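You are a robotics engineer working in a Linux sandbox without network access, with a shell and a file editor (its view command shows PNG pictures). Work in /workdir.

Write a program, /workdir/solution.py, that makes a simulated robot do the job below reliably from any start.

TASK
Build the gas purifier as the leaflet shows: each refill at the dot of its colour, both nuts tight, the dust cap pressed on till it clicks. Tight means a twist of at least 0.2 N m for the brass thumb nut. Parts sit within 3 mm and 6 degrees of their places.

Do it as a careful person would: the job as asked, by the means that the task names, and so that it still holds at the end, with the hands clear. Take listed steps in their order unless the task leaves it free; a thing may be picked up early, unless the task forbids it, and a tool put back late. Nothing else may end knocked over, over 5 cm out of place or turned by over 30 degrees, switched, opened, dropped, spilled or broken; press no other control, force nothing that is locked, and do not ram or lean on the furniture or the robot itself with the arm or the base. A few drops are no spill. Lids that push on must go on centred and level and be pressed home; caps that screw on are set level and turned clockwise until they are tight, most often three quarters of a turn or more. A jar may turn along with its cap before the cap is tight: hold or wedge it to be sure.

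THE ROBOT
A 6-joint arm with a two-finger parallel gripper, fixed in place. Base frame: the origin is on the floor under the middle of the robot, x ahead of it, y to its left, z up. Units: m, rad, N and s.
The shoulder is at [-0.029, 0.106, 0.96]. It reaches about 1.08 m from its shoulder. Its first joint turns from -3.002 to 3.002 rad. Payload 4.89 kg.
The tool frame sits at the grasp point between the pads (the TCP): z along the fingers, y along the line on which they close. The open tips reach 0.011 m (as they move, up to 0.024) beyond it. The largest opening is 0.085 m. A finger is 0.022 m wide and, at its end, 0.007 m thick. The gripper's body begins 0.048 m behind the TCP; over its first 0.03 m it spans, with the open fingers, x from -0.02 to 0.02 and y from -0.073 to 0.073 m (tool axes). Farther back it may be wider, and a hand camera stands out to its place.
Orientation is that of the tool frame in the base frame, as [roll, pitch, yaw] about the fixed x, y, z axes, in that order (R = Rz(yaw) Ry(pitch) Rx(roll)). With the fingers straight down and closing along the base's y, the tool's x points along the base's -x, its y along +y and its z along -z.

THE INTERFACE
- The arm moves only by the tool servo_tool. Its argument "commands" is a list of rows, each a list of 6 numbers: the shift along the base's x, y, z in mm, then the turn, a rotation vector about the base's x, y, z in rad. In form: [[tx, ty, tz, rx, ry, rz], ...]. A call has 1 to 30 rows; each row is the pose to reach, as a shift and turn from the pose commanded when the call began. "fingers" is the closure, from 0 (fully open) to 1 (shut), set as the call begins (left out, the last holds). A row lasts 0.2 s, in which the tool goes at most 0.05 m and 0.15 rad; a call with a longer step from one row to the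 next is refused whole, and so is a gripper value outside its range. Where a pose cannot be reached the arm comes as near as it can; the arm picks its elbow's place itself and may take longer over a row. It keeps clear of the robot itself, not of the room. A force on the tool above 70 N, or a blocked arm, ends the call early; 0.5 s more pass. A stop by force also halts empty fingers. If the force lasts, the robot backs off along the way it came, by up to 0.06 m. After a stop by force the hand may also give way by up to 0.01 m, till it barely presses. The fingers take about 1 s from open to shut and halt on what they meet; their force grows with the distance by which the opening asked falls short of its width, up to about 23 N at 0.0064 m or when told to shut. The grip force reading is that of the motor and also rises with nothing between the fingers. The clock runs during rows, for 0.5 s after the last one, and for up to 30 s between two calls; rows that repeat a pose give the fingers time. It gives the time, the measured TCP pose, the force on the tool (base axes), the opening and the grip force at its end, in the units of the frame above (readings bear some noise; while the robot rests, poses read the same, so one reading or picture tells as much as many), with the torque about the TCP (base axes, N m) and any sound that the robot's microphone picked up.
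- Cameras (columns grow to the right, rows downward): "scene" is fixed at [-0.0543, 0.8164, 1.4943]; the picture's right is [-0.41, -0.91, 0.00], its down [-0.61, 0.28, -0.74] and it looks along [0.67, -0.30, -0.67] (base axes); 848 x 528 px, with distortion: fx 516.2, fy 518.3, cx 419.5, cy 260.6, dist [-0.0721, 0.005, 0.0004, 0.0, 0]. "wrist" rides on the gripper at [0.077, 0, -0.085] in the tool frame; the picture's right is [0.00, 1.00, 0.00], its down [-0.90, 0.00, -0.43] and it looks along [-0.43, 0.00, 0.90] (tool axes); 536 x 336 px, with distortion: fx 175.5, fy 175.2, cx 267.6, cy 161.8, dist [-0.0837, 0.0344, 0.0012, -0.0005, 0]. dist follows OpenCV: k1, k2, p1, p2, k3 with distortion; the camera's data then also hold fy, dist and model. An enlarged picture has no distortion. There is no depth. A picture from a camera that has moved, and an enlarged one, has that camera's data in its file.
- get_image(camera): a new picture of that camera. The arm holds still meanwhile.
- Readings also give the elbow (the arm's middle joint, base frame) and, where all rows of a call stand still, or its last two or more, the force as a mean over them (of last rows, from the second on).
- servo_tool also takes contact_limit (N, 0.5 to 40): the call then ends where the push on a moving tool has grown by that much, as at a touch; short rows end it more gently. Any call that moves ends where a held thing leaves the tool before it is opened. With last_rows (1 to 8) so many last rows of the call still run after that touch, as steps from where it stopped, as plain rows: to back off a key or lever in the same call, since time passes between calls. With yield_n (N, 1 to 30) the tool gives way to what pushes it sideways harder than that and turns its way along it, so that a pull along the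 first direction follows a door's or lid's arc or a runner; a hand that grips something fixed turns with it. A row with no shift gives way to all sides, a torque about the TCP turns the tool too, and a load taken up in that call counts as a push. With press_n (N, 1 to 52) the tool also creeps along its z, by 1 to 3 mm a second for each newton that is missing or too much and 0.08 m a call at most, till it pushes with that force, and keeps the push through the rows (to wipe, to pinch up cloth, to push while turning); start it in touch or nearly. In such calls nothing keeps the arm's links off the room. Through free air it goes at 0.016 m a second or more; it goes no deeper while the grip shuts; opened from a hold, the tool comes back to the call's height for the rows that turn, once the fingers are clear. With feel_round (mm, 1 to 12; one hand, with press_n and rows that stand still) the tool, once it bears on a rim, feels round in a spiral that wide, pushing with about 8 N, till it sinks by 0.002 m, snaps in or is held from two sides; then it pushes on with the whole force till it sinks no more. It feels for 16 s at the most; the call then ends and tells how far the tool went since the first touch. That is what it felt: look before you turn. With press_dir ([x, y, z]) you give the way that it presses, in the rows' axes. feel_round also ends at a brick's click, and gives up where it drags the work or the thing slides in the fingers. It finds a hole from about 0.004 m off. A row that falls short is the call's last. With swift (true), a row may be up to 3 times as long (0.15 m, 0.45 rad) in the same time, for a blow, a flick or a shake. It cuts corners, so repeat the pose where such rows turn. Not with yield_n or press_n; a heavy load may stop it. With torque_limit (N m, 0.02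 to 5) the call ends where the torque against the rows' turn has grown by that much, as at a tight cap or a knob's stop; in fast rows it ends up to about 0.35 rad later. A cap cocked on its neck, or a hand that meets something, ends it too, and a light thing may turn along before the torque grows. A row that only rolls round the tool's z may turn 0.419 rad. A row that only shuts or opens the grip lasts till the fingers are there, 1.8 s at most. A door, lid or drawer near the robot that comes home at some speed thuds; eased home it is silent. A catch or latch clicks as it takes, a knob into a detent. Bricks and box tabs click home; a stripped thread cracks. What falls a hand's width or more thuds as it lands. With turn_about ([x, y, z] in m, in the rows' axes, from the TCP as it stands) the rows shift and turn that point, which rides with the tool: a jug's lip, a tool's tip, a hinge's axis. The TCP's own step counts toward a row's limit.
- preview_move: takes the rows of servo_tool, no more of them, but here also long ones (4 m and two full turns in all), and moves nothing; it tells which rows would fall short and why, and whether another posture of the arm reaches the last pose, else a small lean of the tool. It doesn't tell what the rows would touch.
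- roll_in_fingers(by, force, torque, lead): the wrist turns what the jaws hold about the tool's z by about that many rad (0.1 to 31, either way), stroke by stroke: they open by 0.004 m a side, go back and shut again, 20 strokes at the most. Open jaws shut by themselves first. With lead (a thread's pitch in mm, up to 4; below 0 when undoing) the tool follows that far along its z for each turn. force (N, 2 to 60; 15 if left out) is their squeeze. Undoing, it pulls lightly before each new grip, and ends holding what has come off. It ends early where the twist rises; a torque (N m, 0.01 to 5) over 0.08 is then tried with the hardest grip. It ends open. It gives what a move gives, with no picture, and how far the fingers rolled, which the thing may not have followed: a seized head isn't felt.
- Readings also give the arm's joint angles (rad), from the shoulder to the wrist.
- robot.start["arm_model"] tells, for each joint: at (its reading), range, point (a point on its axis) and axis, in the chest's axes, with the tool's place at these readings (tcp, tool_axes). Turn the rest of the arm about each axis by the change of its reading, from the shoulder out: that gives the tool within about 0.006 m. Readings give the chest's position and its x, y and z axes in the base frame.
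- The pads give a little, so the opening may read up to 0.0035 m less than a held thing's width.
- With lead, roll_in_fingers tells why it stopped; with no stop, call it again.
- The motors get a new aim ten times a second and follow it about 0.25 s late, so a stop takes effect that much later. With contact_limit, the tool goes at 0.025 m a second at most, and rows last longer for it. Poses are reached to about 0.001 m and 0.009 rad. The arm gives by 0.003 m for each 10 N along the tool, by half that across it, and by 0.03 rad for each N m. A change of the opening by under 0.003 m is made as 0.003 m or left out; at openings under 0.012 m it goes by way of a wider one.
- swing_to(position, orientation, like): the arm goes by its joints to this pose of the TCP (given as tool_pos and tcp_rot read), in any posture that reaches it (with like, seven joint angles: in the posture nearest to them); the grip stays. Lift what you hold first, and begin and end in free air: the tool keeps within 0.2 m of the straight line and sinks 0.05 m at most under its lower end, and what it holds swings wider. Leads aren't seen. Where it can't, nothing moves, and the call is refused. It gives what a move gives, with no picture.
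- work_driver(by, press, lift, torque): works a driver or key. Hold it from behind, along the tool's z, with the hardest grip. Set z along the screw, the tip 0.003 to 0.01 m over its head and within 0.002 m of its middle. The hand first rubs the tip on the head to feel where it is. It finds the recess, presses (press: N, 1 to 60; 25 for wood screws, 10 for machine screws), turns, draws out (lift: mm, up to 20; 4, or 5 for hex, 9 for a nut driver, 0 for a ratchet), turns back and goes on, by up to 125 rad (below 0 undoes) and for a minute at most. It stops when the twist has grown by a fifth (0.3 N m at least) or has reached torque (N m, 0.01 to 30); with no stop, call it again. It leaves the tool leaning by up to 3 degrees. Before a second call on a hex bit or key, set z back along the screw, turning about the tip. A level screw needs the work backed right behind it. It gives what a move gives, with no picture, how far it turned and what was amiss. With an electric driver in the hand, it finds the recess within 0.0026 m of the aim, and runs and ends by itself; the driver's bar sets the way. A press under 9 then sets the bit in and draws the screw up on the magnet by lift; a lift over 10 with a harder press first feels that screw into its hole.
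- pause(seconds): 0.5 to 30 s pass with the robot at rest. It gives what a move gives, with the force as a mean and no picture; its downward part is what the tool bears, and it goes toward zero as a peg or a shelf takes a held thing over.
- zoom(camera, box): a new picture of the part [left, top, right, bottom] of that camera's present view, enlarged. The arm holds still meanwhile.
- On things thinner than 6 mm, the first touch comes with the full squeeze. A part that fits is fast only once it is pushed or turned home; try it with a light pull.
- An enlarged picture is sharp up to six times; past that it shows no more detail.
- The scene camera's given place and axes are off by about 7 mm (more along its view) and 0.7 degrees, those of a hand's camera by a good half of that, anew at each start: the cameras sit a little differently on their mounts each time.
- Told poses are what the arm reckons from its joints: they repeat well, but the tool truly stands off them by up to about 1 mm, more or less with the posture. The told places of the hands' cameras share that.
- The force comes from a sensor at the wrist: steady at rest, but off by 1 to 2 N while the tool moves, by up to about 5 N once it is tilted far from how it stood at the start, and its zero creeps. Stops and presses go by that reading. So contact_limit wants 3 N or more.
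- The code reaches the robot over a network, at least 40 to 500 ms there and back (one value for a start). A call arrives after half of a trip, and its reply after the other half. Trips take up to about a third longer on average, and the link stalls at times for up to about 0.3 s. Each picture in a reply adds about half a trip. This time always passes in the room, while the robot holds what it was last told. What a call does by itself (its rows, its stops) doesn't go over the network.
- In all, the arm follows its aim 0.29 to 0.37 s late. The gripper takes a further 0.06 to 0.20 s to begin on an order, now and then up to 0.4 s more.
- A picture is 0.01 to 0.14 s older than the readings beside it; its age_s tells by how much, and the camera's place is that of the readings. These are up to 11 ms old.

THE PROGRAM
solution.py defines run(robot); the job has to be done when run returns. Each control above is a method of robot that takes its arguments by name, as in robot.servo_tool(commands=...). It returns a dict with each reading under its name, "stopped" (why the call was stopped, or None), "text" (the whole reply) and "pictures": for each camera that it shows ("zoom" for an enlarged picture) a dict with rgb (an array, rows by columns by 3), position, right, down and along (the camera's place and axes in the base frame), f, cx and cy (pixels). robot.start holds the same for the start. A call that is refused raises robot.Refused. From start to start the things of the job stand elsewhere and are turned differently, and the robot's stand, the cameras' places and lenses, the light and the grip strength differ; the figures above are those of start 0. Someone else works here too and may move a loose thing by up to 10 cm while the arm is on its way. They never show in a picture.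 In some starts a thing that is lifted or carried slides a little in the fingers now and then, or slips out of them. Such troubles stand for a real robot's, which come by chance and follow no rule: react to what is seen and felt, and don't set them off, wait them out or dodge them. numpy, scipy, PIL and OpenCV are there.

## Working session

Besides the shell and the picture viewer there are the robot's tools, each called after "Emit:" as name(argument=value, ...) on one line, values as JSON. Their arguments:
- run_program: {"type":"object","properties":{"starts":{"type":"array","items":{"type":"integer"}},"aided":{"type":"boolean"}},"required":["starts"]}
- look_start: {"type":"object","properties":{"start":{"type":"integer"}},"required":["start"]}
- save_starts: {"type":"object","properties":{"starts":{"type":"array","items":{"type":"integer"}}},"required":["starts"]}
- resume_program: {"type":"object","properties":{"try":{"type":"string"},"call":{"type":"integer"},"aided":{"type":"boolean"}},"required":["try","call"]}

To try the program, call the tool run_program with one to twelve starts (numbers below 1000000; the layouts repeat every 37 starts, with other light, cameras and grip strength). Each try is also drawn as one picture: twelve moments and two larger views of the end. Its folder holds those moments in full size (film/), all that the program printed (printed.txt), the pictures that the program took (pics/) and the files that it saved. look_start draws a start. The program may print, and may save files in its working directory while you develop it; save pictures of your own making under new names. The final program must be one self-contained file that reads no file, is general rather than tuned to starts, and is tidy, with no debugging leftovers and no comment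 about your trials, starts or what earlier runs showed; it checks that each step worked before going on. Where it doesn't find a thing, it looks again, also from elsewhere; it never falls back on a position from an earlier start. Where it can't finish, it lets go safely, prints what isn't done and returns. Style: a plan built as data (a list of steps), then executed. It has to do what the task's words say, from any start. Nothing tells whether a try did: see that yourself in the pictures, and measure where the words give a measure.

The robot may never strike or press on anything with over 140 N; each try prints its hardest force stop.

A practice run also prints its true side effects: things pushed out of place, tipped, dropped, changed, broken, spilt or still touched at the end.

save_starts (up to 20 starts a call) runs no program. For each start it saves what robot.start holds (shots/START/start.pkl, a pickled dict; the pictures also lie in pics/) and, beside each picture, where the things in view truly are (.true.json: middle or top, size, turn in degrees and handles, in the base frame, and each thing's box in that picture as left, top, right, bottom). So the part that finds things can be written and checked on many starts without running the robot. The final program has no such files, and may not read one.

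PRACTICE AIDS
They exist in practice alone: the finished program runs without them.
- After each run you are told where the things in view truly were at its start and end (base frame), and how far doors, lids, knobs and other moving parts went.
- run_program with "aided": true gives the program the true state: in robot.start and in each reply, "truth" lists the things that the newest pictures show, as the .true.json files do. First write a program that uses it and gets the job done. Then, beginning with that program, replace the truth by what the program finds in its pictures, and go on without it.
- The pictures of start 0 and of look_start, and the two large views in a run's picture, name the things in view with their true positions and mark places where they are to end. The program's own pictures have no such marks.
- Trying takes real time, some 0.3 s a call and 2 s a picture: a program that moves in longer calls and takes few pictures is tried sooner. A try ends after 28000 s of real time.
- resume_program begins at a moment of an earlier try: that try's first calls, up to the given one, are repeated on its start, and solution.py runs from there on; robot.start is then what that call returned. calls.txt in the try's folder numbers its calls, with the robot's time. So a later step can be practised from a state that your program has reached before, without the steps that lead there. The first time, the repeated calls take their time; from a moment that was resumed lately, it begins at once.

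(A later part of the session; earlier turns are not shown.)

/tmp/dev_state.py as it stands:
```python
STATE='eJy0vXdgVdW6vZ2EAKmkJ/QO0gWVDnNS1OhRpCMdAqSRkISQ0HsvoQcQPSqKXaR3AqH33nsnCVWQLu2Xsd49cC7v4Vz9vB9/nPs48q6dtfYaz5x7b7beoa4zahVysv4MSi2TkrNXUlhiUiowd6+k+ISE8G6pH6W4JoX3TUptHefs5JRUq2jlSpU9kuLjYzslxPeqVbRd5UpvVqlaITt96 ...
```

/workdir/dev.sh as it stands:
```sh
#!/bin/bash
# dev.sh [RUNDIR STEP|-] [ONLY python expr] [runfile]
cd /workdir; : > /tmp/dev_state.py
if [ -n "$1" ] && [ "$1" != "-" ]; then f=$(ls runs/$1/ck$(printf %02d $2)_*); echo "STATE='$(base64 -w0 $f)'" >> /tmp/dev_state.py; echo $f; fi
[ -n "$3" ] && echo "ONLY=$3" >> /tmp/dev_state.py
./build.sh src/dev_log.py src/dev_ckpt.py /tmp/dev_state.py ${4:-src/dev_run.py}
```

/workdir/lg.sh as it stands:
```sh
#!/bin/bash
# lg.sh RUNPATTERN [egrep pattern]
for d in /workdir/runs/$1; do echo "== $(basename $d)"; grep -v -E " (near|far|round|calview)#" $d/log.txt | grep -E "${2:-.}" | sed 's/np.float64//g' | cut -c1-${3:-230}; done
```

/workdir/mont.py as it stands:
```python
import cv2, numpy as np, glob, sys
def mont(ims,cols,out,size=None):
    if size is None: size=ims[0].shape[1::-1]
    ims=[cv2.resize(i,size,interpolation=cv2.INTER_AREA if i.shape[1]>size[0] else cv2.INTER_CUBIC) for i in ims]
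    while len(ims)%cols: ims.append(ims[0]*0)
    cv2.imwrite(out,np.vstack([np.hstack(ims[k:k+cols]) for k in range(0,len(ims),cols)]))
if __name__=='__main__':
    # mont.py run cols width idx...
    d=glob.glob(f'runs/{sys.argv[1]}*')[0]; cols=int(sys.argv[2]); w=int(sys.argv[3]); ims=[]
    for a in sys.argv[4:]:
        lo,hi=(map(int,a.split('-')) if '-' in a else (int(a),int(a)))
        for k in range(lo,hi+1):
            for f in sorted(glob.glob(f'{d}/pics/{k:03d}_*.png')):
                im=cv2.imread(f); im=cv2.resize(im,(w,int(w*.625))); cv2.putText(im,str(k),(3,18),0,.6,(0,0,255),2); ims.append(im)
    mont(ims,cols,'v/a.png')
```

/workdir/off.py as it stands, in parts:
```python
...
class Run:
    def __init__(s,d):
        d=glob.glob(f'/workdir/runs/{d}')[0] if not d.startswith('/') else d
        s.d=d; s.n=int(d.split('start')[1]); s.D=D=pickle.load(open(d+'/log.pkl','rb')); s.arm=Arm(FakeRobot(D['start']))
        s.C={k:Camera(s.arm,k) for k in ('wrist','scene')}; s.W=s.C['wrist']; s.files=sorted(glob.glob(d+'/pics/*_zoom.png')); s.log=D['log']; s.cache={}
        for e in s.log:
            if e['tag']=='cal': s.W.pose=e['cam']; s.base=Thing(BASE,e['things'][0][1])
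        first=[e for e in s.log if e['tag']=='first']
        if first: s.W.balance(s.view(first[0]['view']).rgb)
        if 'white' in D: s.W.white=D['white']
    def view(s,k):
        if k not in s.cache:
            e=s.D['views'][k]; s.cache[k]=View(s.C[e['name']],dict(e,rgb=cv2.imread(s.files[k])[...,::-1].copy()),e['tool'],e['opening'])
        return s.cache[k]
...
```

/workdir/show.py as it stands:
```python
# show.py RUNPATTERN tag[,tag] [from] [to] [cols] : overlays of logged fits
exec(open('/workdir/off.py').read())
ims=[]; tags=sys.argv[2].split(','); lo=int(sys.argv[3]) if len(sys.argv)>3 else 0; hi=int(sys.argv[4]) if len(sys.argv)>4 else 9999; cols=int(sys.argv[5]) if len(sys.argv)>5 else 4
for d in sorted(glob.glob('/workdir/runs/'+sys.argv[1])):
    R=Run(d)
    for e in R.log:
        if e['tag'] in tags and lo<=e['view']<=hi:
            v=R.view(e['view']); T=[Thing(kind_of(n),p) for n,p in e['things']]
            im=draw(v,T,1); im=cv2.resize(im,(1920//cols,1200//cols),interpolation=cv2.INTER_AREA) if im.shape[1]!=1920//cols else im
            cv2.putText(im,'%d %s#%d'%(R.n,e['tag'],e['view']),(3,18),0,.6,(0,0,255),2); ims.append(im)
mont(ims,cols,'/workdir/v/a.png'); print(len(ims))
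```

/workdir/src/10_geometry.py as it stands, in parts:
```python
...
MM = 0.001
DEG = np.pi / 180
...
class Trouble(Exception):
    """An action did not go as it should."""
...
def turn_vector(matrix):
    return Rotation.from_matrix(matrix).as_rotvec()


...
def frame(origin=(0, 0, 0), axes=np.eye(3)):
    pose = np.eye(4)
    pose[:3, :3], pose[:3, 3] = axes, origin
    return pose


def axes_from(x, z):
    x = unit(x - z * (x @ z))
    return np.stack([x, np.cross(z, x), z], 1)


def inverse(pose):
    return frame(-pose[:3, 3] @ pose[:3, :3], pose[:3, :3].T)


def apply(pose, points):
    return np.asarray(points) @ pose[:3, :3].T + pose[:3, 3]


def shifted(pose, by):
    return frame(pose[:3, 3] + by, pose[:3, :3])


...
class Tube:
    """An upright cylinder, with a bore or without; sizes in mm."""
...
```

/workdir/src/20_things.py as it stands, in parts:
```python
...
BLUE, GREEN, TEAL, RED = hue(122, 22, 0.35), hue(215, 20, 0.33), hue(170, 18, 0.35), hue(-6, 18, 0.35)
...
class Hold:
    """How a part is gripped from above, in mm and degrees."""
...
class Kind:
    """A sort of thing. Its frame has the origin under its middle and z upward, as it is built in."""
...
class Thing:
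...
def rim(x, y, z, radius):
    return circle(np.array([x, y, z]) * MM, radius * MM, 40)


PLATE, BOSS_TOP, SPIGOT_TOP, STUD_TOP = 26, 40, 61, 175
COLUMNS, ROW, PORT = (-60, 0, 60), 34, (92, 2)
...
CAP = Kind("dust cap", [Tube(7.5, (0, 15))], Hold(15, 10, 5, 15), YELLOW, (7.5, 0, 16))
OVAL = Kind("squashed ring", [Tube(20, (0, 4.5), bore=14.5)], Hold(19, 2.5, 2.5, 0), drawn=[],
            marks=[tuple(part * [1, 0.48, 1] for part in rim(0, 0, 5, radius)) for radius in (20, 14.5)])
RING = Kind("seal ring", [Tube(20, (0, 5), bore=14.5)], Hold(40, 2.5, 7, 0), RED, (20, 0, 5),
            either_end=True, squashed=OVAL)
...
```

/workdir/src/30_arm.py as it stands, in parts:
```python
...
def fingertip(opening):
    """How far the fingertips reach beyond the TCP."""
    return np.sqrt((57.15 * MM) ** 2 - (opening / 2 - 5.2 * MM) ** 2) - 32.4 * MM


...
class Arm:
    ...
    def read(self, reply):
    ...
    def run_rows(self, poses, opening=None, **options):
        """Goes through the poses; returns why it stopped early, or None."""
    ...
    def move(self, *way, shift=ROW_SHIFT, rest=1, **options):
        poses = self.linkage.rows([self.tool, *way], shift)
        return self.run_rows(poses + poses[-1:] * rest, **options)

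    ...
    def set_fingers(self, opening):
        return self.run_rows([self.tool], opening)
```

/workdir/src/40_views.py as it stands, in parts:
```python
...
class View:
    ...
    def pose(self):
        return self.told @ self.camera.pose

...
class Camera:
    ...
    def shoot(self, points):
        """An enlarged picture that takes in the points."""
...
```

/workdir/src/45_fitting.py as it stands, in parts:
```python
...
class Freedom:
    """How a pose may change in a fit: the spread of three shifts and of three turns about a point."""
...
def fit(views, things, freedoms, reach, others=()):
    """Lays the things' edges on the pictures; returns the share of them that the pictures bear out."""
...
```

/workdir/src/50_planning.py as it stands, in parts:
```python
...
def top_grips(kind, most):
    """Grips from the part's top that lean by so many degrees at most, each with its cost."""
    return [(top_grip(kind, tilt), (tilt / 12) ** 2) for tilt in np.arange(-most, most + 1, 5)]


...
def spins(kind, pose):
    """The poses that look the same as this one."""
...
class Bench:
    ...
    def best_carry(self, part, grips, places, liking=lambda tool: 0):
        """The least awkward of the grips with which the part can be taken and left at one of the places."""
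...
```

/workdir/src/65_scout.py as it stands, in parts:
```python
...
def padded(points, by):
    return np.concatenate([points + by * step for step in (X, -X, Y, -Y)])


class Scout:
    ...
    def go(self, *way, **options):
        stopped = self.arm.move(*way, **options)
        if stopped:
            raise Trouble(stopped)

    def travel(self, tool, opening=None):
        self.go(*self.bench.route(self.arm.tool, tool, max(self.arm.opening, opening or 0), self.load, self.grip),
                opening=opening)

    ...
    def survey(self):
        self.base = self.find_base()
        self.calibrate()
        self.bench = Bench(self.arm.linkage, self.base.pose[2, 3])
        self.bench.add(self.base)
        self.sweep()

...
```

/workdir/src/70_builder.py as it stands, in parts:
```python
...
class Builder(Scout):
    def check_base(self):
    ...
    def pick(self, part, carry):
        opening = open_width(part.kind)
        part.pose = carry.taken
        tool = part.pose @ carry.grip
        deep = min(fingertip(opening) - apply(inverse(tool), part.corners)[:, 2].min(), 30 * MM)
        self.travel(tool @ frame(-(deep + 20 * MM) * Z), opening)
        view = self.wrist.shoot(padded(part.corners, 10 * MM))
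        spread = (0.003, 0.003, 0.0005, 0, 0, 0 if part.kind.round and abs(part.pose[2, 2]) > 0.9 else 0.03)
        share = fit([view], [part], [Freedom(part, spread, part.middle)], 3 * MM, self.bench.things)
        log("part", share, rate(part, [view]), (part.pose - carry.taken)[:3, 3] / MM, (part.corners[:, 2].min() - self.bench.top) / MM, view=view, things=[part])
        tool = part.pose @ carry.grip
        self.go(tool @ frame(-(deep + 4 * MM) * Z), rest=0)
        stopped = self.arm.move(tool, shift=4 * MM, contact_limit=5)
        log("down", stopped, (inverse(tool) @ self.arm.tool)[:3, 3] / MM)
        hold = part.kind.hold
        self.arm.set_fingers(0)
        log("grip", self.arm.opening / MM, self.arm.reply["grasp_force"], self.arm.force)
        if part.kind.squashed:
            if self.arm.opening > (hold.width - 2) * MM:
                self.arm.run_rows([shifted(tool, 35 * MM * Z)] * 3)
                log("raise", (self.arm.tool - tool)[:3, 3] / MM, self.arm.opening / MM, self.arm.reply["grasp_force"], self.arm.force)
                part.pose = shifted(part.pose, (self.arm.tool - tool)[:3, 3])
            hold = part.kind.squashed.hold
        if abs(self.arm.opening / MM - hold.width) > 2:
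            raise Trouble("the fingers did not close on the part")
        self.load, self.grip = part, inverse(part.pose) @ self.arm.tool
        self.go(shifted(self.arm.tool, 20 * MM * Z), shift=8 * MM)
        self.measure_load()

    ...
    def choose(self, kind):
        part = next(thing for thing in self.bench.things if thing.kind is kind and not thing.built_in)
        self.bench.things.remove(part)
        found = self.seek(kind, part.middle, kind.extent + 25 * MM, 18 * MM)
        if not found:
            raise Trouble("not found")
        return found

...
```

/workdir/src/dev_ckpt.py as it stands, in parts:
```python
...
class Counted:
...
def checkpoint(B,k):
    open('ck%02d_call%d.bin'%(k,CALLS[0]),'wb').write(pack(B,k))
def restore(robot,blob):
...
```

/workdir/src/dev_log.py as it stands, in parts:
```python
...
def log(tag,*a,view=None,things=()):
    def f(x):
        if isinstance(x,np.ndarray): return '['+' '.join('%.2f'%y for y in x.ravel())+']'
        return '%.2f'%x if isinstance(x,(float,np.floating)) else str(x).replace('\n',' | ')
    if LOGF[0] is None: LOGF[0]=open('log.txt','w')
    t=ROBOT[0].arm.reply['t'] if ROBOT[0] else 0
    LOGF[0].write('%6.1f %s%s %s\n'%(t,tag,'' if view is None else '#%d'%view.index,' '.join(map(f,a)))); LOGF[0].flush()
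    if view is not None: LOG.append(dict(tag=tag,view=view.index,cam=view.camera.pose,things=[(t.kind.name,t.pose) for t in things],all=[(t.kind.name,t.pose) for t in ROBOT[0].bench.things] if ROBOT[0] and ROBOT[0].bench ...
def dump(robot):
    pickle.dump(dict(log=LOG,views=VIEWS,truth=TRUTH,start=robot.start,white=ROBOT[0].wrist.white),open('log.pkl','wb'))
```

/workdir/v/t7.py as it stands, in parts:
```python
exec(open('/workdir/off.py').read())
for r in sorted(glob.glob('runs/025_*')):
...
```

View /workdir/v/a.png

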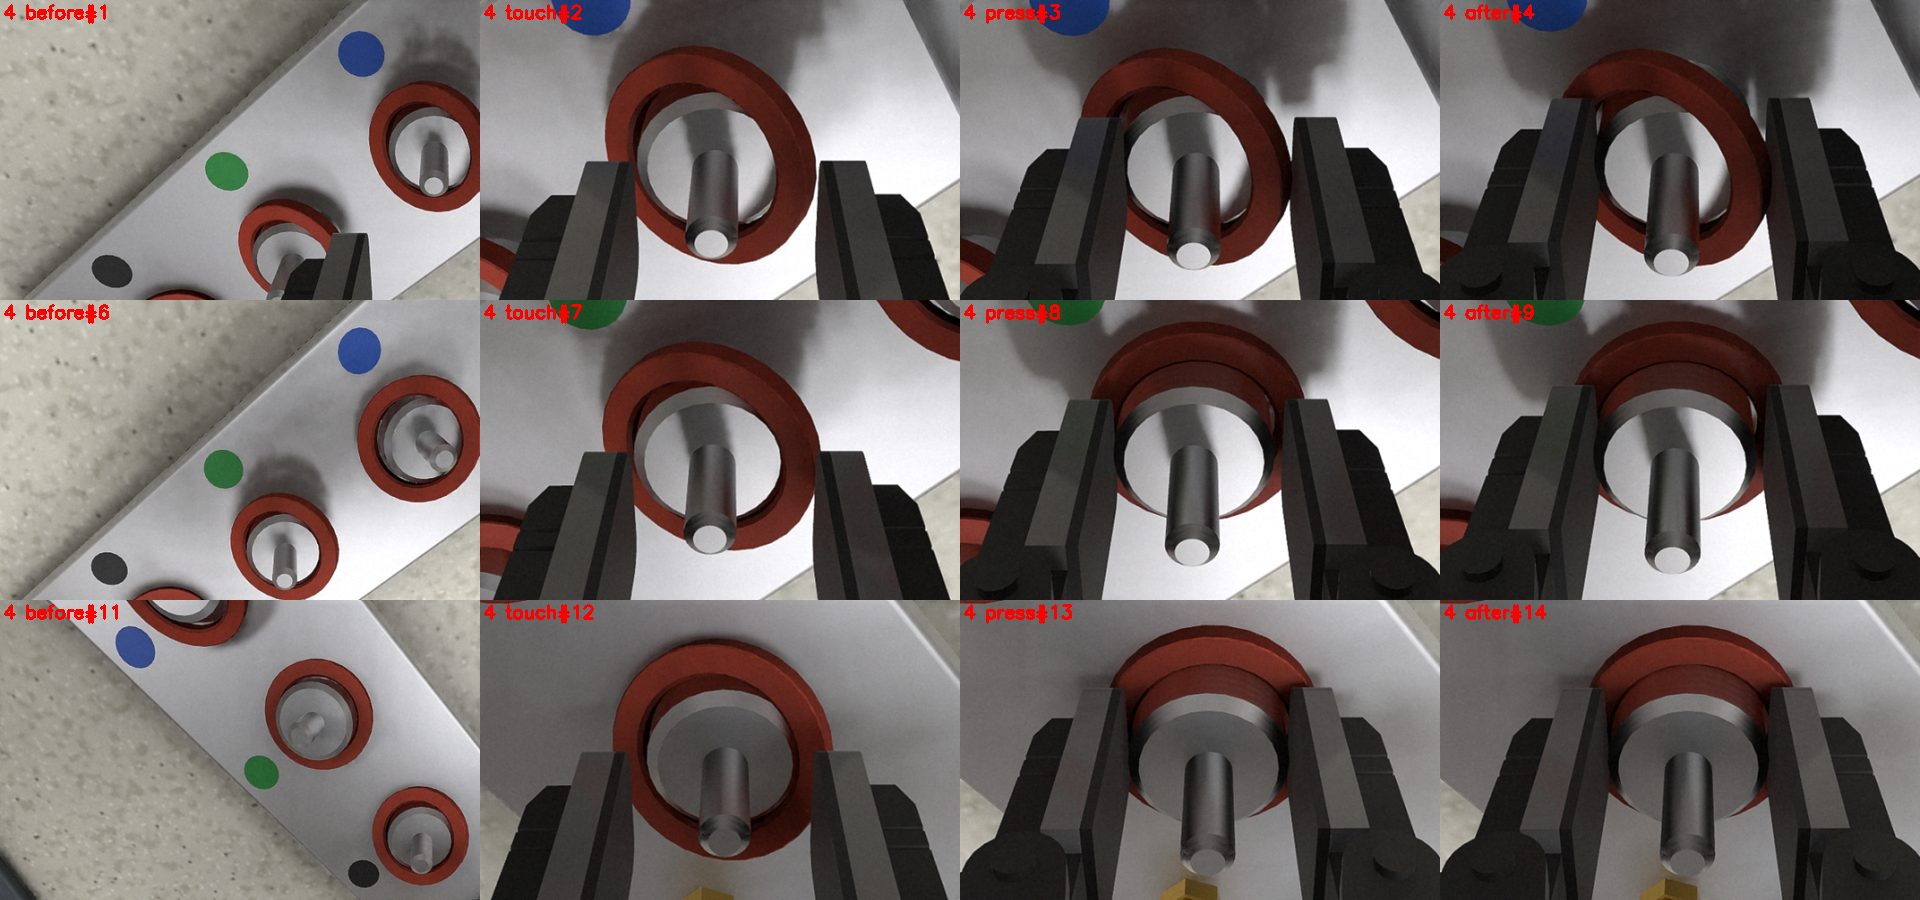

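```bash
cd /workdir && python3 - <<'EOF'
s=open('off.py').read()
s=s.replace("s.log=D['log']; s.cache={}\n        for e","s.log=D['log']; s.cache={}; s.files=s.files[len(s.files)-len(D['views']):]\n        for e")
open('off.py','w').write(s)
s=open('src/20_things.py').read()
s=s.replace('Hold(40, 2.5, 7, 0), RED','Hold(40, 2.5, 2.5, 0), RED')
open('src/20_things.py','w').write(s)
EOF
cat > src/dev_x.py <<'EOF'

def oval(w): return Kind("squashed ring",[Tube(20,(0,4.5),bore=14.5)],drawn=[],marks=[tuple(p*[1,w/40,1] for p in rim(0,0,5,r)) for r in (20,14.5)])
def ring(B,x,W,again):
    A=B.arm; part=B.choose(RING); seat=frame(np.array([x,ROW,PLATE])*MM)
    places=[shifted(p,.007*Z) for p in spins(RING,B.base.pose@seat) if p[2,2]>0]
    c=B.bench.best_carry(part,top_grips(RING,0),places,lambda tool: 1.5*(1+tool[:3,0]@B.base.pose[:3,1]))
    seat=inverse(B.base.pose)@shifted(c.left,-.007*Z); part.pose=c.taken; tool=part.pose@c.grip
    B.travel(tool@frame(-.025*Z),.05); v=B.wrist.shoot(padded(part.corners,.01))
    fit([v],[part],[Freedom(part,(.003,.003,.0005,0,0,0),part.middle)],.003,B.bench.things)
    part.pose[2,3]=B.bench.top+.0152; tool=part.pose@c.grip
    def st(tag,pic=True): log(tag,(A.tool-tool)[:3,3]/MM,A.opening/MM,A.reply['grasp_force'],A.force,'LEFT'*('left the' in str(A.reply['stopped'])),view=B.wrist.shoot(padded(apply(A.tool@inverse(c.grip),RING.corners),.01)) if pic else None)
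    B.go(tool@frame(-.009*Z),rest=0); A.move(tool,shift=.004,contact_limit=5); st('down',0)
    A.set_fingers(W*MM); st('grip',0)
    A.run_rows([shifted(tool,.004*Z)]*3); st('raise')
    if abs(A.opening/MM-W)>1.5: raise Trouble('jam')
    if again: A.move(shifted(tool,.0015*Z),shift=.002,contact_limit=4); st('back',0)
    B.load,B.grip=part,inverse(shifted(part.pose,.0038*Z))@A.tool
    A.move(shifted(tool,.03*Z),shift=.008); st('lift')
    def at(h): return shifted(B.base.pose@seat,(h-PLATE)*MM*Z)@B.grip
    def off(): return (inverse(B.base.pose@frame(seat[:3,3]))@A.tool@inverse(B.grip))[:3,3]/MM
    B.travel(at(190)); B.check_base(); B.go(at(SPIGOT_TOP+12)); B.check_base(); st('over')
    A.move(at(SPIGOT_TOP-7),shift=.002,contact_limit=5); st('round',0)
    if A.opening>.037:
        T=Thing(RING,A.tool@inverse(B.grip)); v=B.wrist.shoot(padded(T.corners,.008)); ax=A.tool[:3,:3]; b=T.pose
        sh=fit([v],[T],[Freedom(T,(.002,.001,.002,.05,.1,0),T.middle,ax,ax)],.003); B.grip=inverse(T.pose)@A.tool
        log('load',sh,(T.pose-b)[:3,3]@ax/MM,turn_vector(T.pose[:3,:3]@b[:3,:3].T)@ax/DEG,view=v,things=[T])
        tip=(fingertip(.04)+(inverse(T.pose)@A.tool)[2,3]*-1)/MM
        B.go(at(BOSS_TOP+5),shift=.004)
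        s=A.move(at(PLATE+max(tip,0)+1),shift=.002,contact_limit=4); log('insert',s and s[:18],tip,off())
    A.set_fingers(.05); B.load=None; B.go(shifted(A.tool,.03*Z)); part.built_in=True; part.pose=B.base.pose@seat
    pts=padded(part.corners,.012); log('free',view=B.wrist.shoot(pts),things=[part])
    R=A.tool[:3,:3]
    def tips(h,w): return frame(apply(B.base.pose,np.array([x,ROW,h])*MM)+fingertip(w*MM)*Z,axes_from(R[:,0],-Z))
    def h(): return (apply(inverse(B.base.pose),A.tool[:3,3])-[x*MM,ROW*MM,fingertip(A.opening)])/MM
    B.go(tips(58,18),opening=.018); s=A.move(tips(42,18),shift=.002,contact_limit=3); log('level',s and s[:18],h())
    A.run_rows([A.tool]*8,.029,press_n=5); log('home',h(),A.force)
    B.go(tips(60,29)); log('check',view=B.wrist.shoot(pts),things=[part])
def run(robot):
    import traceback
    if STATE: B,first=restore(robot,STATE)
    else: B=Builder(Counted(robot,robot.start))
    ROBOT[0]=B
    try:
        if not STATE: B.survey()
        for k,x in enumerate(COLUMNS):
            log('STEP',k); checkpoint(B,k+1)
            try: ring(B,x,29.5,k!=1)
            except Trouble as e: log('TROUBLE',e); B.load=None; B.arm.set_fingers(.05); B.arm.move(shifted(B.arm.tool,.05*Z))
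    except Exception as e:
        traceback.print_exc(); log('ERROR',repr(e))
    dump(B.robot)
EOF
./dev.sh - - '' src/dev_x.py; grep -h "cal#" runs/026*/log.txt
```

```text
  20.9 cal#2 1.00 750.47 [1.09 3.83 -1.62] [-1.65 2.85 -4.74]
  22.1 cal#2 0.98 749.82 [-0.84 -0.27 0.15] [-7.26 4.93 6.09]
  21.8 cal#2 0.99 750.42 [5.29 0.69 -3.64] [-1.70 -6.96 -3.18]
  24.0 cal#2 1.00 751.39 [2.35 1.75 -2.12] [-3.29 3.37 0.40]
```

Emit:
run_program(starts=[0,1,2,4], aided=true)

```text
start 0: the program ran to its end; ended at 201 s after 131 calls; force stops 0; side effects: none; picture: runs/029_start0/film.png
truly, at the start (base frame, m): purifier base middle [0.662, 0.518, 0.838], turned 160.0 degrees; red seal ring middle [0.316, 0.699, 0.768], turned -48.0 degrees; bronze frit middle [0.368, 0.745, 0.768], turned -48.0 degrees; blue moisture refill middle [0.569, 0.732, 0.794], turned -38.0 degrees; clear sleeve middle [0.893, 0.386, 0.809], turned 33.0 degrees; sleeve head middle [0.779, 0.374, 0.772], turned 81.0 degrees; red seal ring middle [0.366, 0.643, 0.768], turned -48.0 degrees; bronze frit middle [0.418, 0.689, 0.768], turned -48.0 degrees; green oxygen refill middle [0.494, 0.809, 0.794], turned -31.0 degrees; clear sleeve middle [0.989, 0.42, 0.801], turned 163.0 degrees; sleeve head middle [0.859, 0.308, 0.772], turned -45.0 degrees; red seal ring middle [0.416, 0.587, 0.768], turned -48.0 degrees; bronze frit middle [0.468, 0.634, 0.768], turned -48.0 degrees; black hydrocarbon refill middle [0.517, 0.755, 0.794], turned 144.0 degrees; clear sleeve middle [0.929, 0.48, 0.801], turned -27.0 degrees; sleeve head middle [0.912, 0.255, 0.772], turned -45.0 degrees
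truly, at the end (base frame, m): purifier base middle [0.662, 0.518, 0.838], turned 159.0 degrees; red seal ring middle [0.313, 0.699, 0.768], turned -51.0 degrees; bronze frit middle [0.37, 0.743, 0.768], turned -47.0 degrees; blue moisture refill middle [0.571, 0.732, 0.794], turned -38.0 degrees; clear sleeve middle [0.893, 0.386, 0.809], turned 33.0 degrees; sleeve head middle [0.779, 0.374, 0.772], turned 81.0 degrees; red seal ring middle [0.367, 0.643, 0.769], turned -46.0 degrees; bronze frit middle [0.42, 0.688, 0.768], turned -48.0 degrees; green oxygen refill middle [0.495, 0.808, 0.794], turned -30.0 degrees; clear sleeve middle [0.989, 0.42, 0.801], turned 163.0 degrees; sleeve head middle [0.859, 0.308, 0.772], turned -45.0 degrees; red seal ring middle [0.416, 0.587, 0.769], turned -55.0 degrees; bronze frit middle [0.471, 0.633, 0.768], turned -48.0 degrees; black hydrocarbon refill middle [0.518, 0.754, 0.794], turned 145.0 degrees; clear sleeve middle [0.929, 0.48, 0.801], turned -27.0 degrees; teal clamp bar middle [0.712, 0.241, 0.765], turned -40.0 degrees

start 1: the program ran to its end; ended at 206 s after 131 calls; force stops 0; side effects: none; picture: runs/029_start1/film.png
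truly, at the start (base frame, m): purifier base middle [0.61, 0.444, 0.838], turned 62.0 degrees; red seal ring middle [0.29, 0.66, 0.768], turned -46.0 degrees; bronze frit middle [0.34, 0.709, 0.768], turned -46.0 degrees; blue moisture refill middle [0.527, 0.649, 0.794], turned 17.0 degrees; clear sleeve middle [0.781, 0.565, 0.801], turned -138.0 degrees; sleeve head middle [0.771, 0.325, 0.772], turned -45.0 degrees; red seal ring middle [0.342, 0.606, 0.768], turned -46.0 degrees; bronze frit middle [0.393, 0.655, 0.768], turned -46.0 degrees; green oxygen refill middle [0.463, 0.77, 0.794], turned 170.0 degrees; clear sleeve middle [0.964, 0.375, 0.801], turned -93.0 degrees; sleeve head middle [0.824, 0.272, 0.772], turned -45.0 degrees; red seal ring middle [0.395, 0.552, 0.768], turned -46.0 degrees; bronze frit middle [0.445, 0.601, 0.768], turned -46.0 degrees; black hydrocarbon refill middle [0.48, 0.711, 0.794], turned -70.0 degrees; clear sleeve middle [0.919, 0.302, 0.809], turned 71.0 degrees; sleeve head middle [0.877, 0.219, 0.772], turned -45.0 degrees
truly, at the end (base frame, m): purifier base middle [0.61, 0.443, 0.838], turned 61.0 degrees; red seal ring middle [0.287, 0.658, 0.768], turned -47.0 degrees; bronze frit middle [0.341, 0.706, 0.768], turned -45.0 degrees; blue moisture refill middle [0.529, 0.648, 0.794], turned 18.0 degrees; clear sleeve middle [0.781, 0.565, 0.801], turned -138.0 degrees; sleeve head middle [0.771, 0.325, 0.772], turned -45.0 degrees; red seal ring middle [0.61, 0.45, 0.787], turned 23.0 degrees; bronze frit middle [0.394, 0.653, 0.768], turned -45.0 degrees; green oxygen refill middle [0.464, 0.768, 0.794], turned 171.0 degrees; sleeve head middle [0.824, 0.272, 0.772], turned -45.0 degrees; red seal ring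 middle [0.393, 0.554, 0.768], turned -49.0 degrees; bronze frit middle [0.447, 0.599, 0.768], turned -45.0 degrees; black hydrocarbon refill middle [0.481, 0.71, 0.794], turned -69.0 degrees; teal clamp bar middle [0.739, 0.187, 0.772], turned -45.0 degrees; brass thumb nut middle [0.754, 0.398, 0.763], turned -136.0 degrees; yellow dust cap middle [0.759, 0.238, 0.766], turned 56.0 degrees

start 2: the program ran to its end; ended at 201 s after 131 calls; force stops 0; side effects: none; picture: runs/029_start2/film.png
truly, at the start (base frame, m): purifier base middle [0.656, 0.51, 0.838], turned -65.0 degrees; red seal ring middle [0.331, 0.699, 0.768], turned -45.0 degrees; bronze frit middle [0.38, 0.749, 0.768], turned -45.0 degrees; blue moisture refill middle [0.55, 0.706, 0.794], turned -45.0 degrees; clear sleeve middle [0.98, 0.431, 0.801], turned -121.0 degrees; sleeve head middle [0.802, 0.398, 0.772], turned -118.0 degrees; red seal ring middle [0.384, 0.646, 0.768], turned -45.0 degrees; bronze frit middle [0.433, 0.695, 0.768], turned -45.0 degrees; green oxygen refill middle [0.468, 0.822, 0.794], turned -36.0 degrees; clear sleeve middle [0.806, 0.541, 0.801], turned 76.0 degrees; sleeve head middle [0.859, 0.308, 0.772], turned -45.0 degrees; red seal ring middle [0.437, 0.593, 0.768], turned -45.0 degrees; bronze frit middle [0.486, 0.642, 0.768], turned -45.0 degrees; black hydrocarbon refill middle [0.509, 0.778, 0.794], turned 168.0 degrees; clear sleeve middle [0.936, 0.32, 0.809], turned -101.0 degrees; sleeve head middle [0.912, 0.255, 0.772], turned -45.0 degrees
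truly, at the end (base frame, m): purifier base middle [0.656, 0.51, 0.838], turned -65.0 degrees; red seal ring middle [0.335, 0.694, 0.768], turned -48.0 degrees; bronze frit middle [0.379, 0.747, 0.768], turned -45.0 degrees; blue moisture refill middle [0.549, 0.704, 0.794], turned -45.0 degrees; clear sleeve middle [0.98, 0.431, 0.801], turned -121.0 degrees; sleeve head middle [0.802, 0.398, 0.772], turned -118.0 degrees; red seal ring middle [0.378, 0.648, 0.768], turned -50.0 degrees; bronze frit middle [0.432, 0.694, 0.768], turned -45.0 degrees; green oxygen refill middle [0.467, 0.82, 0.794], turned -36.0 degrees; clear sleeve middle [0.806, 0.541, 0.801], turned 76.0 degrees; sleeve head middle [0.859, 0.308, 0.772], turned -45.0 degrees; red seal ring middle [0.432, 0.595, 0.768], turned -53.0 degrees; bronze frit middle [0.486, 0.641, 0.768], turned -45.0 degrees; black hydrocarbon refill middle [0.508, 0.777, 0.794], turned 169.0 degrees; clear sleeve middle [0.936, 0.32, 0.809], turned -101.0 degrees; sleeve head middle [0.912, 0.255, 0.772], turned -45.0 degrees

start 4: the program ran to its end; ended at 229 s after 134 calls; force stops 0; side effects: none; picture: runs/029_start4/film.png
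truly, at the start (base frame, m): purifier base middle [0.52, 0.537, 0.838], turned 68.0 degrees; red seal ring middle [0.214, 0.728, 0.768], turned -47.0 degrees; bronze frit middle [0.265, 0.776, 0.768], turned -47.0 degrees; blue moisture refill middle [0.472, 0.739, 0.794], turned 176.0 degrees; clear sleeve middle [0.735, 0.592, 0.801], turned 8.0 degrees; sleeve head middle [0.7, 0.396, 0.772], turned -45.0 degrees; red seal ring middle [0.266, 0.673, 0.768], turned -47.0 degrees; bronze frit middle [0.316, 0.722, 0.768], turned -47.0 degrees; green oxygen refill middle [0.29, 0.946, 0.786], turned 86.0 degrees; clear sleeve middle [0.902, 0.39, 0.801], turned 156.0 degrees; sleeve head middle [0.753, 0.343, 0.772], turned -45.0 degrees; red seal ring middle [0.317, 0.619, 0.768], turned -47.0 degrees; bronze frit middle [0.368, 0.667, 0.768], turned -47.0 degrees; black hydrocarbon refill middle [0.426, 0.813, 0.794], turned 161.0 degrees; clear sleeve middle [0.749, 0.481, 0.809], turned 126.0 degrees; sleeve head middle [0.806, 0.29, 0.772], turned -45.0 degrees
truly, at the end (base frame, m): purifier base middle [0.519, 0.537, 0.838], turned 68.0 degrees; red seal ring middle [0.541, 0.601, 0.786], turned 87.0 degrees; bronze frit middle [0.263, 0.777, 0.768], turned -47.0 degrees; blue moisture refill middle [0.47, 0.738, 0.794], turned 175.0 degrees; clear sleeve middle [0.735, 0.592, 0.801], turned 8.0 degrees; sleeve head middle [0.7, 0.396, 0.772], turned -45.0 degrees; red seal ring middle [0.258, 0.678, 0.769], turned -49.0 degrees; bronze frit middle [0.314, 0.722, 0.768], turned -47.0 degrees; green oxygen refill middle [0.29, 0.946, 0.786], turned 86.0 degrees; sleeve head middle [0.753, 0.343, 0.772], turned -45.0 degrees; red seal ring middle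 [0.316, 0.618, 0.769], turned -46.0 degrees; bronze frit middle [0.365, 0.667, 0.768], turned -47.0 degrees; black hydrocarbon refill middle [0.425, 0.813, 0.794], turned 160.0 degrees; clear sleeve middle [0.749, 0.481, 0.809], turned 126.0 degrees; teal clamp bar middle [0.668, 0.258, 0.772], turned -45.0 degrees; brass thumb nut middle [0.654, 0.35, 0.765], turned -45.0 degrees
```

```bash
cd /workdir && ./lg.sh '029_*' 'TROUBLE|ERROR|raise|grip |back|lift|down|heard|over|insert|load|level|home|round ' 130
```

```text
== 029_start0
  93.3 down [0.62 0.07 -0.08] 50.30 0.00 [0.60 0.60 0.60] 
  94.6 grip [0.52 0.07 0.02] 39.40 20.50 [0.30 0.60 0.70] 
  95.7 raise#25 [-1.08 0.37 4.12] 30.80 2.60 [-2.70 2.60 0.80] LEFT
  96.5 back [-1.18 0.47 4.12] 30.40 1.90 [-0.20 1.10 1.30] LEFT
  98.2 lift#26 [0.12 -0.43 29.62] 29.30 0.10 [1.00 0.30 0.30] 
 107.2 over#29 [345.52 -144.93 58.12] 29.30 0.10 [0.70 0.00 -0.20] 
 110.4 round [345.92 -145.53 39.12] 29.30 0.00 [0.80 0.10 0.30] 
 116.8 level None [-0.25 -0.20 42.05]
 119.5 home [-0.35 -0.23 26.03] [1.00 0.40 5.60]
 135.2 down [-0.37 -0.80 0.32] 49.90 0.10 [1.00 0.10 0.50] 
 136.5 grip [-0.37 -0.80 0.42] 39.80 20.70 [0.90 0.10 0.60] 
 137.6 raise#36 [-0.47 0.40 4.02] 30.80 3.10 [-0.40 1.00 0.40] LEFT
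 139.4 lift#37 [-0.27 0.40 29.52] 29.30 0.00 [0.80 0.30 0.00] 
 146.7 over#40 [237.33 -68.80 58.32] 29.30 0.10 [1.20 0.30 0.10] 
 149.9 round [236.83 -68.70 38.22] 29.30 0.00 [1.40 0.60 0.50] 
 156.3 level None [0.09 -0.19 42.14]
 158.8 home [0.09 -0.19 27.71] [0.70 0.30 0.50]
 175.5 down [-0.48 -0.09 0.22] 49.90 0.10 [0.60 0.40 0.60] 
 176.8 grip [-0.48 -0.09 0.32] 39.40 18.80 [0.70 0.30 0.60] 
 178.2 raise#47 [0.42 0.61 3.12] 29.30 0.10 [0.80 0.20 0.30] LEFT
 179.4 back [-0.48 0.11 1.42] 29.60 0.60 [0.30 0.60 0.20] 
 181.2 lift#48 [0.32 -0.39 30.22] 29.60 0.10 [1.00 0.70 0.00] 
 188.2 over#51 [280.72 -156.89 54.92] 29.60 0.00 [0.60 0.30 0.00] 
 191.5 round [281.22 -156.89 35.82] 29.60 0.00 [0.60 0.50 0.70] 
 197.7 level None [-0.29 0.41 42.10]
 200.2 home [-0.42 0.47 27.65] [0.70 -0.10 0.80]
== 029_start1
  99.0 down [-0.10 -0.95 -0.74] 50.30 0.00 [-0.20 0.20 0.50] 
 100.3 grip [-0.20 -0.95 -0.74] 38.80 19.30 [-0.20 0.00 0.80] 
 101.4 raise#25 [-0.20 0.85 4.26] 29.30 0.10 [-0.40 0.20 0.30] LEFT
 103.0 back [-0.30 -0.25 1.56] 29.30 0.00 [-0.60 -0.60 0.60] 
 104.8 lift#26 [0.30 0.75 29.96] 29.30 0.00 [-0.40 -0.10 0.10] 
 112.6 over#29 [292.70 -260.85 55.76] 29.30 0.10 [-0.30 -0.20 0.00] 
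 116.0 round [293.00 -261.95 36.56] 29.30 0.00 [-0.40 -0.60 0.00] 
 122.7 level None [-0.78 0.16 42.44]
 125.4 home [-0.14 -0.18 27.38] [-0.30 -0.80 0.40]
 139.3 down [0.08 0.46 -0.84] 50.30 0.10 [0.00 0.40 0.50] 
 140.7 grip [0.08 0.46 -0.84] 40.10 21.30 [-0.30 0.00 0.60] 
 141.8 raise#36 [-0.52 -0.44 3.86] 30.80 2.40 [-1.90 0.30 0.10] LEFT
 143.7 lift#37 [-0.02 0.26 29.56] 30.00 1.10 [0.10 -0.20 0.00] 
 149.8 over#40 [269.48 -155.44 57.76] 30.00 1.50 [-0.10 -0.40 0.50] 
 153.1 round [269.18 -155.54 38.66] 29.30 0.10 [-1.10 0.00 0.50] 
 159.8 level stopped in row 9:  [0.70 -0.72 44.98]
 162.4 home [1.17 -1.15 43.05] [0.10 1.60 3.90]
 177.3 down [-0.18 0.12 0.06] 50.00 0.00 [-0.40 -0.20 0.10] 
 178.6 grip [-0.18 0.12 0.06] 40.10 19.00 [-0.60 0.00 0.00] 
 180.7 raise#47 [0.72 -1.28 5.26] 28.30 2.90 [2.10 -2.30 2.90] 
 182.2 back [0.62 -1.08 4.56] 27.20 0.00 [-0.50 -0.40 0.30] 
 183.9 lift#48 [0.02 0.12 30.26] 30.00 0.10 [-0.30 -0.50 -0.40] 
 191.7 over#51 [243.92 -44.68 58.56] 30.00 0.00 [-0.90 -0.40 -0.20] 
 195.0 round [244.12 -44.18 39.66] 30.00 0.10 [0.10 -0.40 0.30] 
 201.5 level None [0.31 -0.05 41.98]
 204.3 home [0.92 0.28 31.13] [-0.40 0.20 0.70]
== 029_start2
  95.0 down [0.28 0.34 -0.43] 50.40 0.10 [0.00 -0.60 0.70] 
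  96.6 grip [0.28 0.34 -0.43] 40.10 38.60 [0.00 -0.60 0.50] 
  97.6 raise#25 [0.48 -0.16 4.77] 29.50 1.80 [0.90 0.20 2.40] LEFT
  99.0 back [0.68 -0.66 4.77] 29.30 0.60 [0.70 -0.70 0.90] 
 100.8 lift#26 [-0.52 0.14 29.57] 29.30 0.10 [1.00 -0.30 0.30] 
 108.1 over#29 [253.48 -87.06 58.57] 29.30 0.00 [0.00 -0.60 -0.50] 
 111.5 round [253.98 -87.16 39.67] 29.30 0.00 [0.90 -0.60 0.20] 
 118.0 level None [0.22 0.16 42.08]
 120.6 home [0.10 -0.11 29.62] [1.20 -0.90 0.50]
 134.9 down [-0.19 0.23 -0.53] 49.90 0.00 [0.40 1.00 0.20] 
 137.0 grip [-0.19 0.23 -0.53] 38.40 40.30 [0.50 0.70 0.20] 
 138.1 raise#36 [-0.69 0.63 5.17] 28.10 0.70 [-0.80 -0.20 2.30] LEFT
 140.0 lift#37 [0.31 0.33 29.97] 28.10 0.00 [0.90 -0.30 0.30] 
 147.9 over#40 [329.61 -192.17 59.17] 28.10 0.00 [0.80 -0.50 1.00] 
 151.3 round [330.81 -192.47 40.67] 28.10 0.00 [1.10 0.00 1.00] 
 158.1 level None [0.42 0.07 42.01]
 160.6 home [0.34 -0.33 26.33] [0.90 -0.30 1.00]
 174.8 down [-0.09 -0.07 -0.03] 49.90 0.00 [0.50 -0.60 0.70] 
 176.4 grip [-0.19 -0.07 -0.03] 40.10 35.20 [0.60 -0.40 0.90] 
 178.1 raise#47 [1.11 -0.37 4.47] 28.10 0.80 [1.90 -1.30 1.40] LEFT
 179.6 back [1.11 -0.57 3.97] 28.10 0.00 [0.60 0.00 0.10] 
 181.4 lift#48 [0.41 -0.27 30.37] 28.10 0.00 [0.50 -0.70 -0.10] 
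 186.9 over#51 [252.91 -142.37 57.57] 28.10 0.10 [1.40 -0.20 -0.20] 
 190.4 round [252.91 -142.37 38.87] 28.10 0.10 [0.60 -0.40 0.50] 
 196.9 level None [-0.08 0.42 42.15]
 199.5 home [0.01 0.60 29.67] [1.30 -0.10 0.70]
== 029_start4
 105.4 down [-0.79 0.19 -0.14] 50.40 0.20 [0.20 0.10 0.20] 
 107.2 grip [-0.49 0.09 0.06] 38.80 22.50 [1.50 -0.20 0.20] 
 109.5 raise#25 [1.71 -0.91 4.96] 28.30 0.60 [2.70 -1.00 0.50] LEFT
 111.3 back [1.51 -0.41 4.16] 28.00 0.80 [1.50 -0.40 0.20] 
 113.2 lift#26 [0.21 -0.51 29.96] 28.00 0.00 [0.20 -0.60 -0.10] 
 120.8 over#29 [233.81 -183.31 58.76] 28.00 0.10 [0.60 -0.60 -0.10] 
 124.7 round [233.31 -183.31 39.16] 28.00 0.10 [0.50 -0.60 0.10] 
 131.7 level None [0.12 0.25 42.41]
 134.4 home [0.76 -0.57 29.72] [0.70 0.20 0.20]
 150.3 down [0.71 -0.04 -0.34] 50.00 0.20 [0.20 -0.30 -0.30] 
 151.8 grip [0.61 0.06 -0.34] 38.80 20.70 [0.20 -0.40 0.30] 
 153.6 raise#36 [-0.19 -1.04 4.26] 30.40 2.90 [1.90 -1.50 1.00] LEFT
 155.8 lift#37 [0.01 0.46 29.76] 28.70 0.00 [0.60 -0.10 -0.50] 
 162.2 over#40 [204.21 -74.24 58.06] 28.70 0.10 [0.80 -0.10 0.10] 
 166.1 round [203.51 -74.84 39.56] 28.70 0.10 [0.20 0.20 -0.10] 
 173.1 level None [0.04 -0.32 42.35]
 176.2 home [0.65 -0.51 30.69] [2.70 0.90 0.60]
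 192.8 down [-0.67 -0.36 0.26] 50.40 0.10 [0.10 -0.40 0.10] 
 194.3 grip [-0.37 -0.46 -0.44] 39.90 24.30 [1.20 -0.70 0.00] 
 195.7 raise#47 [-0.17 0.44 4.56] 30.10 1.30 [-0.60 -0.20 0.50] 
 197.6 back [-0.27 -0.36 1.56] 30.10 1.10 [0.80 -0.10 0.60] 
 199.5 lift#48 [0.83 0.14 29.26] 30.10 1.30 [0.40 0.00 -0.50] 
 209.3 over#51 [329.73 -128.86 55.76] 30.10 1.00 [0.50 -0.30 -0.10] 
 213.2 round [329.43 -128.26 37.06] 39.50 23.40 [0.60 -0.20 0.00] 
 213.2 load#52 0.31 [-0.44 0.32 -0.48] [0.41 2.88 -0.00]
 217.6 insert stopped in row 7:  2.79 [0.89 -0.64 10.92]
 224.5 level stopped in row 9:  [0.52 0.12 44.79]
 227.4 home [1.24 -0.35 40.31] [0.90 1.40 3.50]
```

```bash
cd /workdir; python3 show.py '029_*' raise,lift 0 99 6
```

```text
24
```

View /workdir/v/a.png

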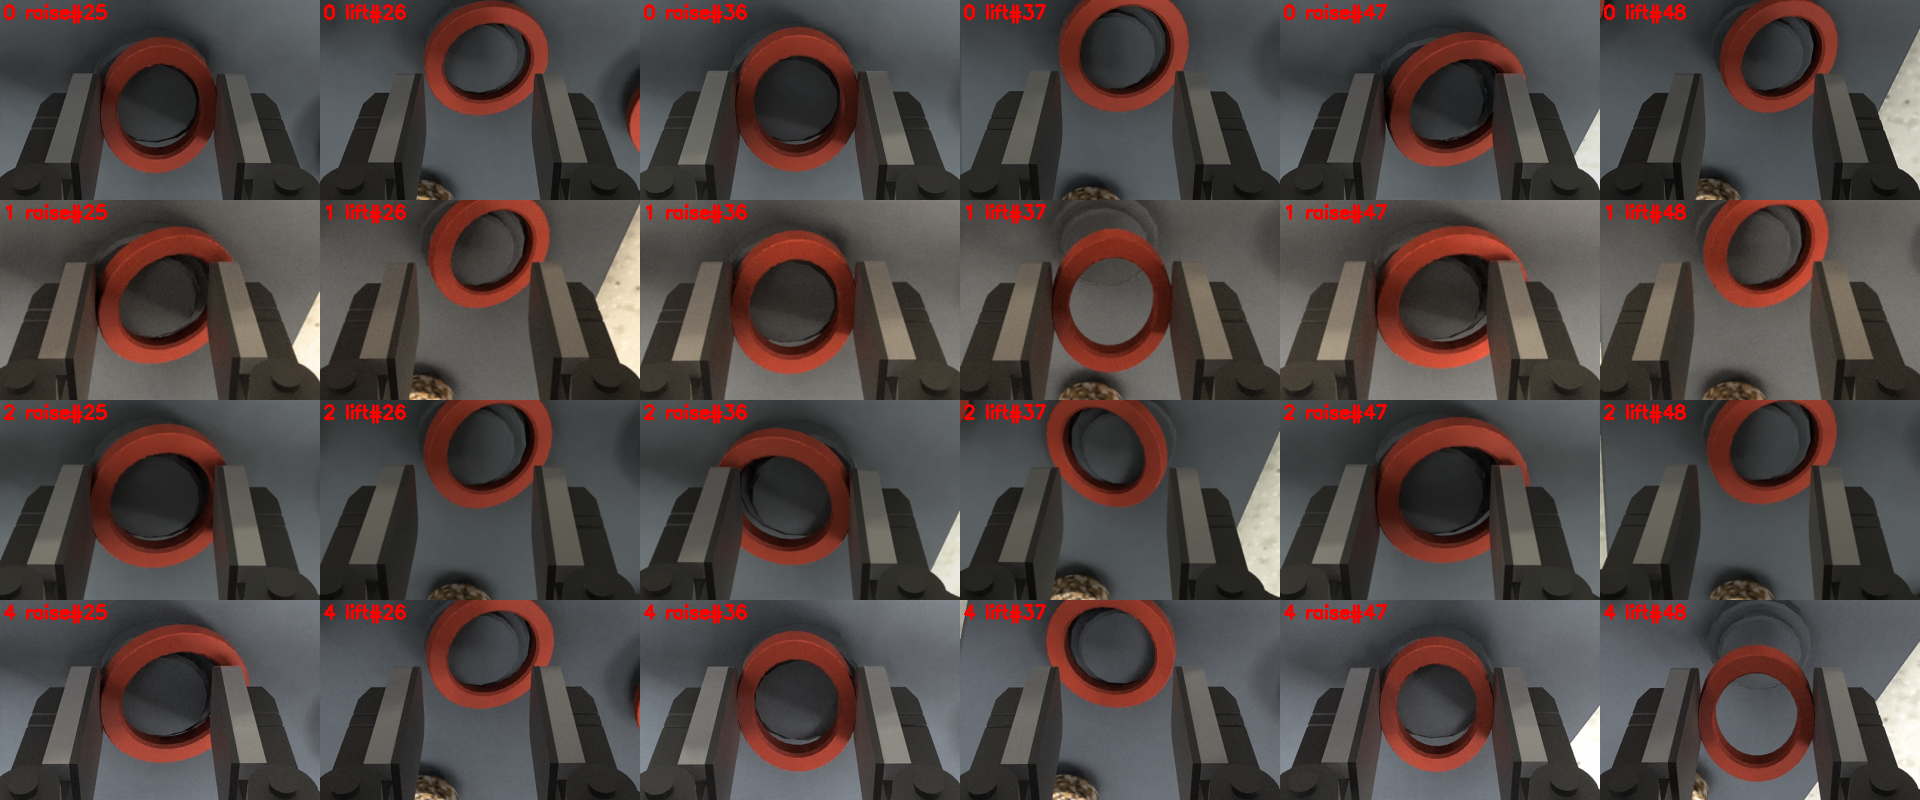

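```bash
cd /workdir && cat > v/t8.py <<'EOF'
exec(open('/workdir/off.py').read())
ims=[]
for r,ks in (('029_start1',(40,41,42)),('029_start4',(51,52,53,54))):
    R=Run(r)
    for k in ks:
        im=R.view(k).rgb[...,::-1].copy(); cv2.putText(im,'%d #%d'%(R.n,k),(3,18),0,.6,(0,0,255),2); ims.append(im)
    if len(ks)==3: ims.append(0*im)
mont(ims,4,'v/a.png',(480,300))
EOF
python3 v/t8.py
```

```text
(no output)
```

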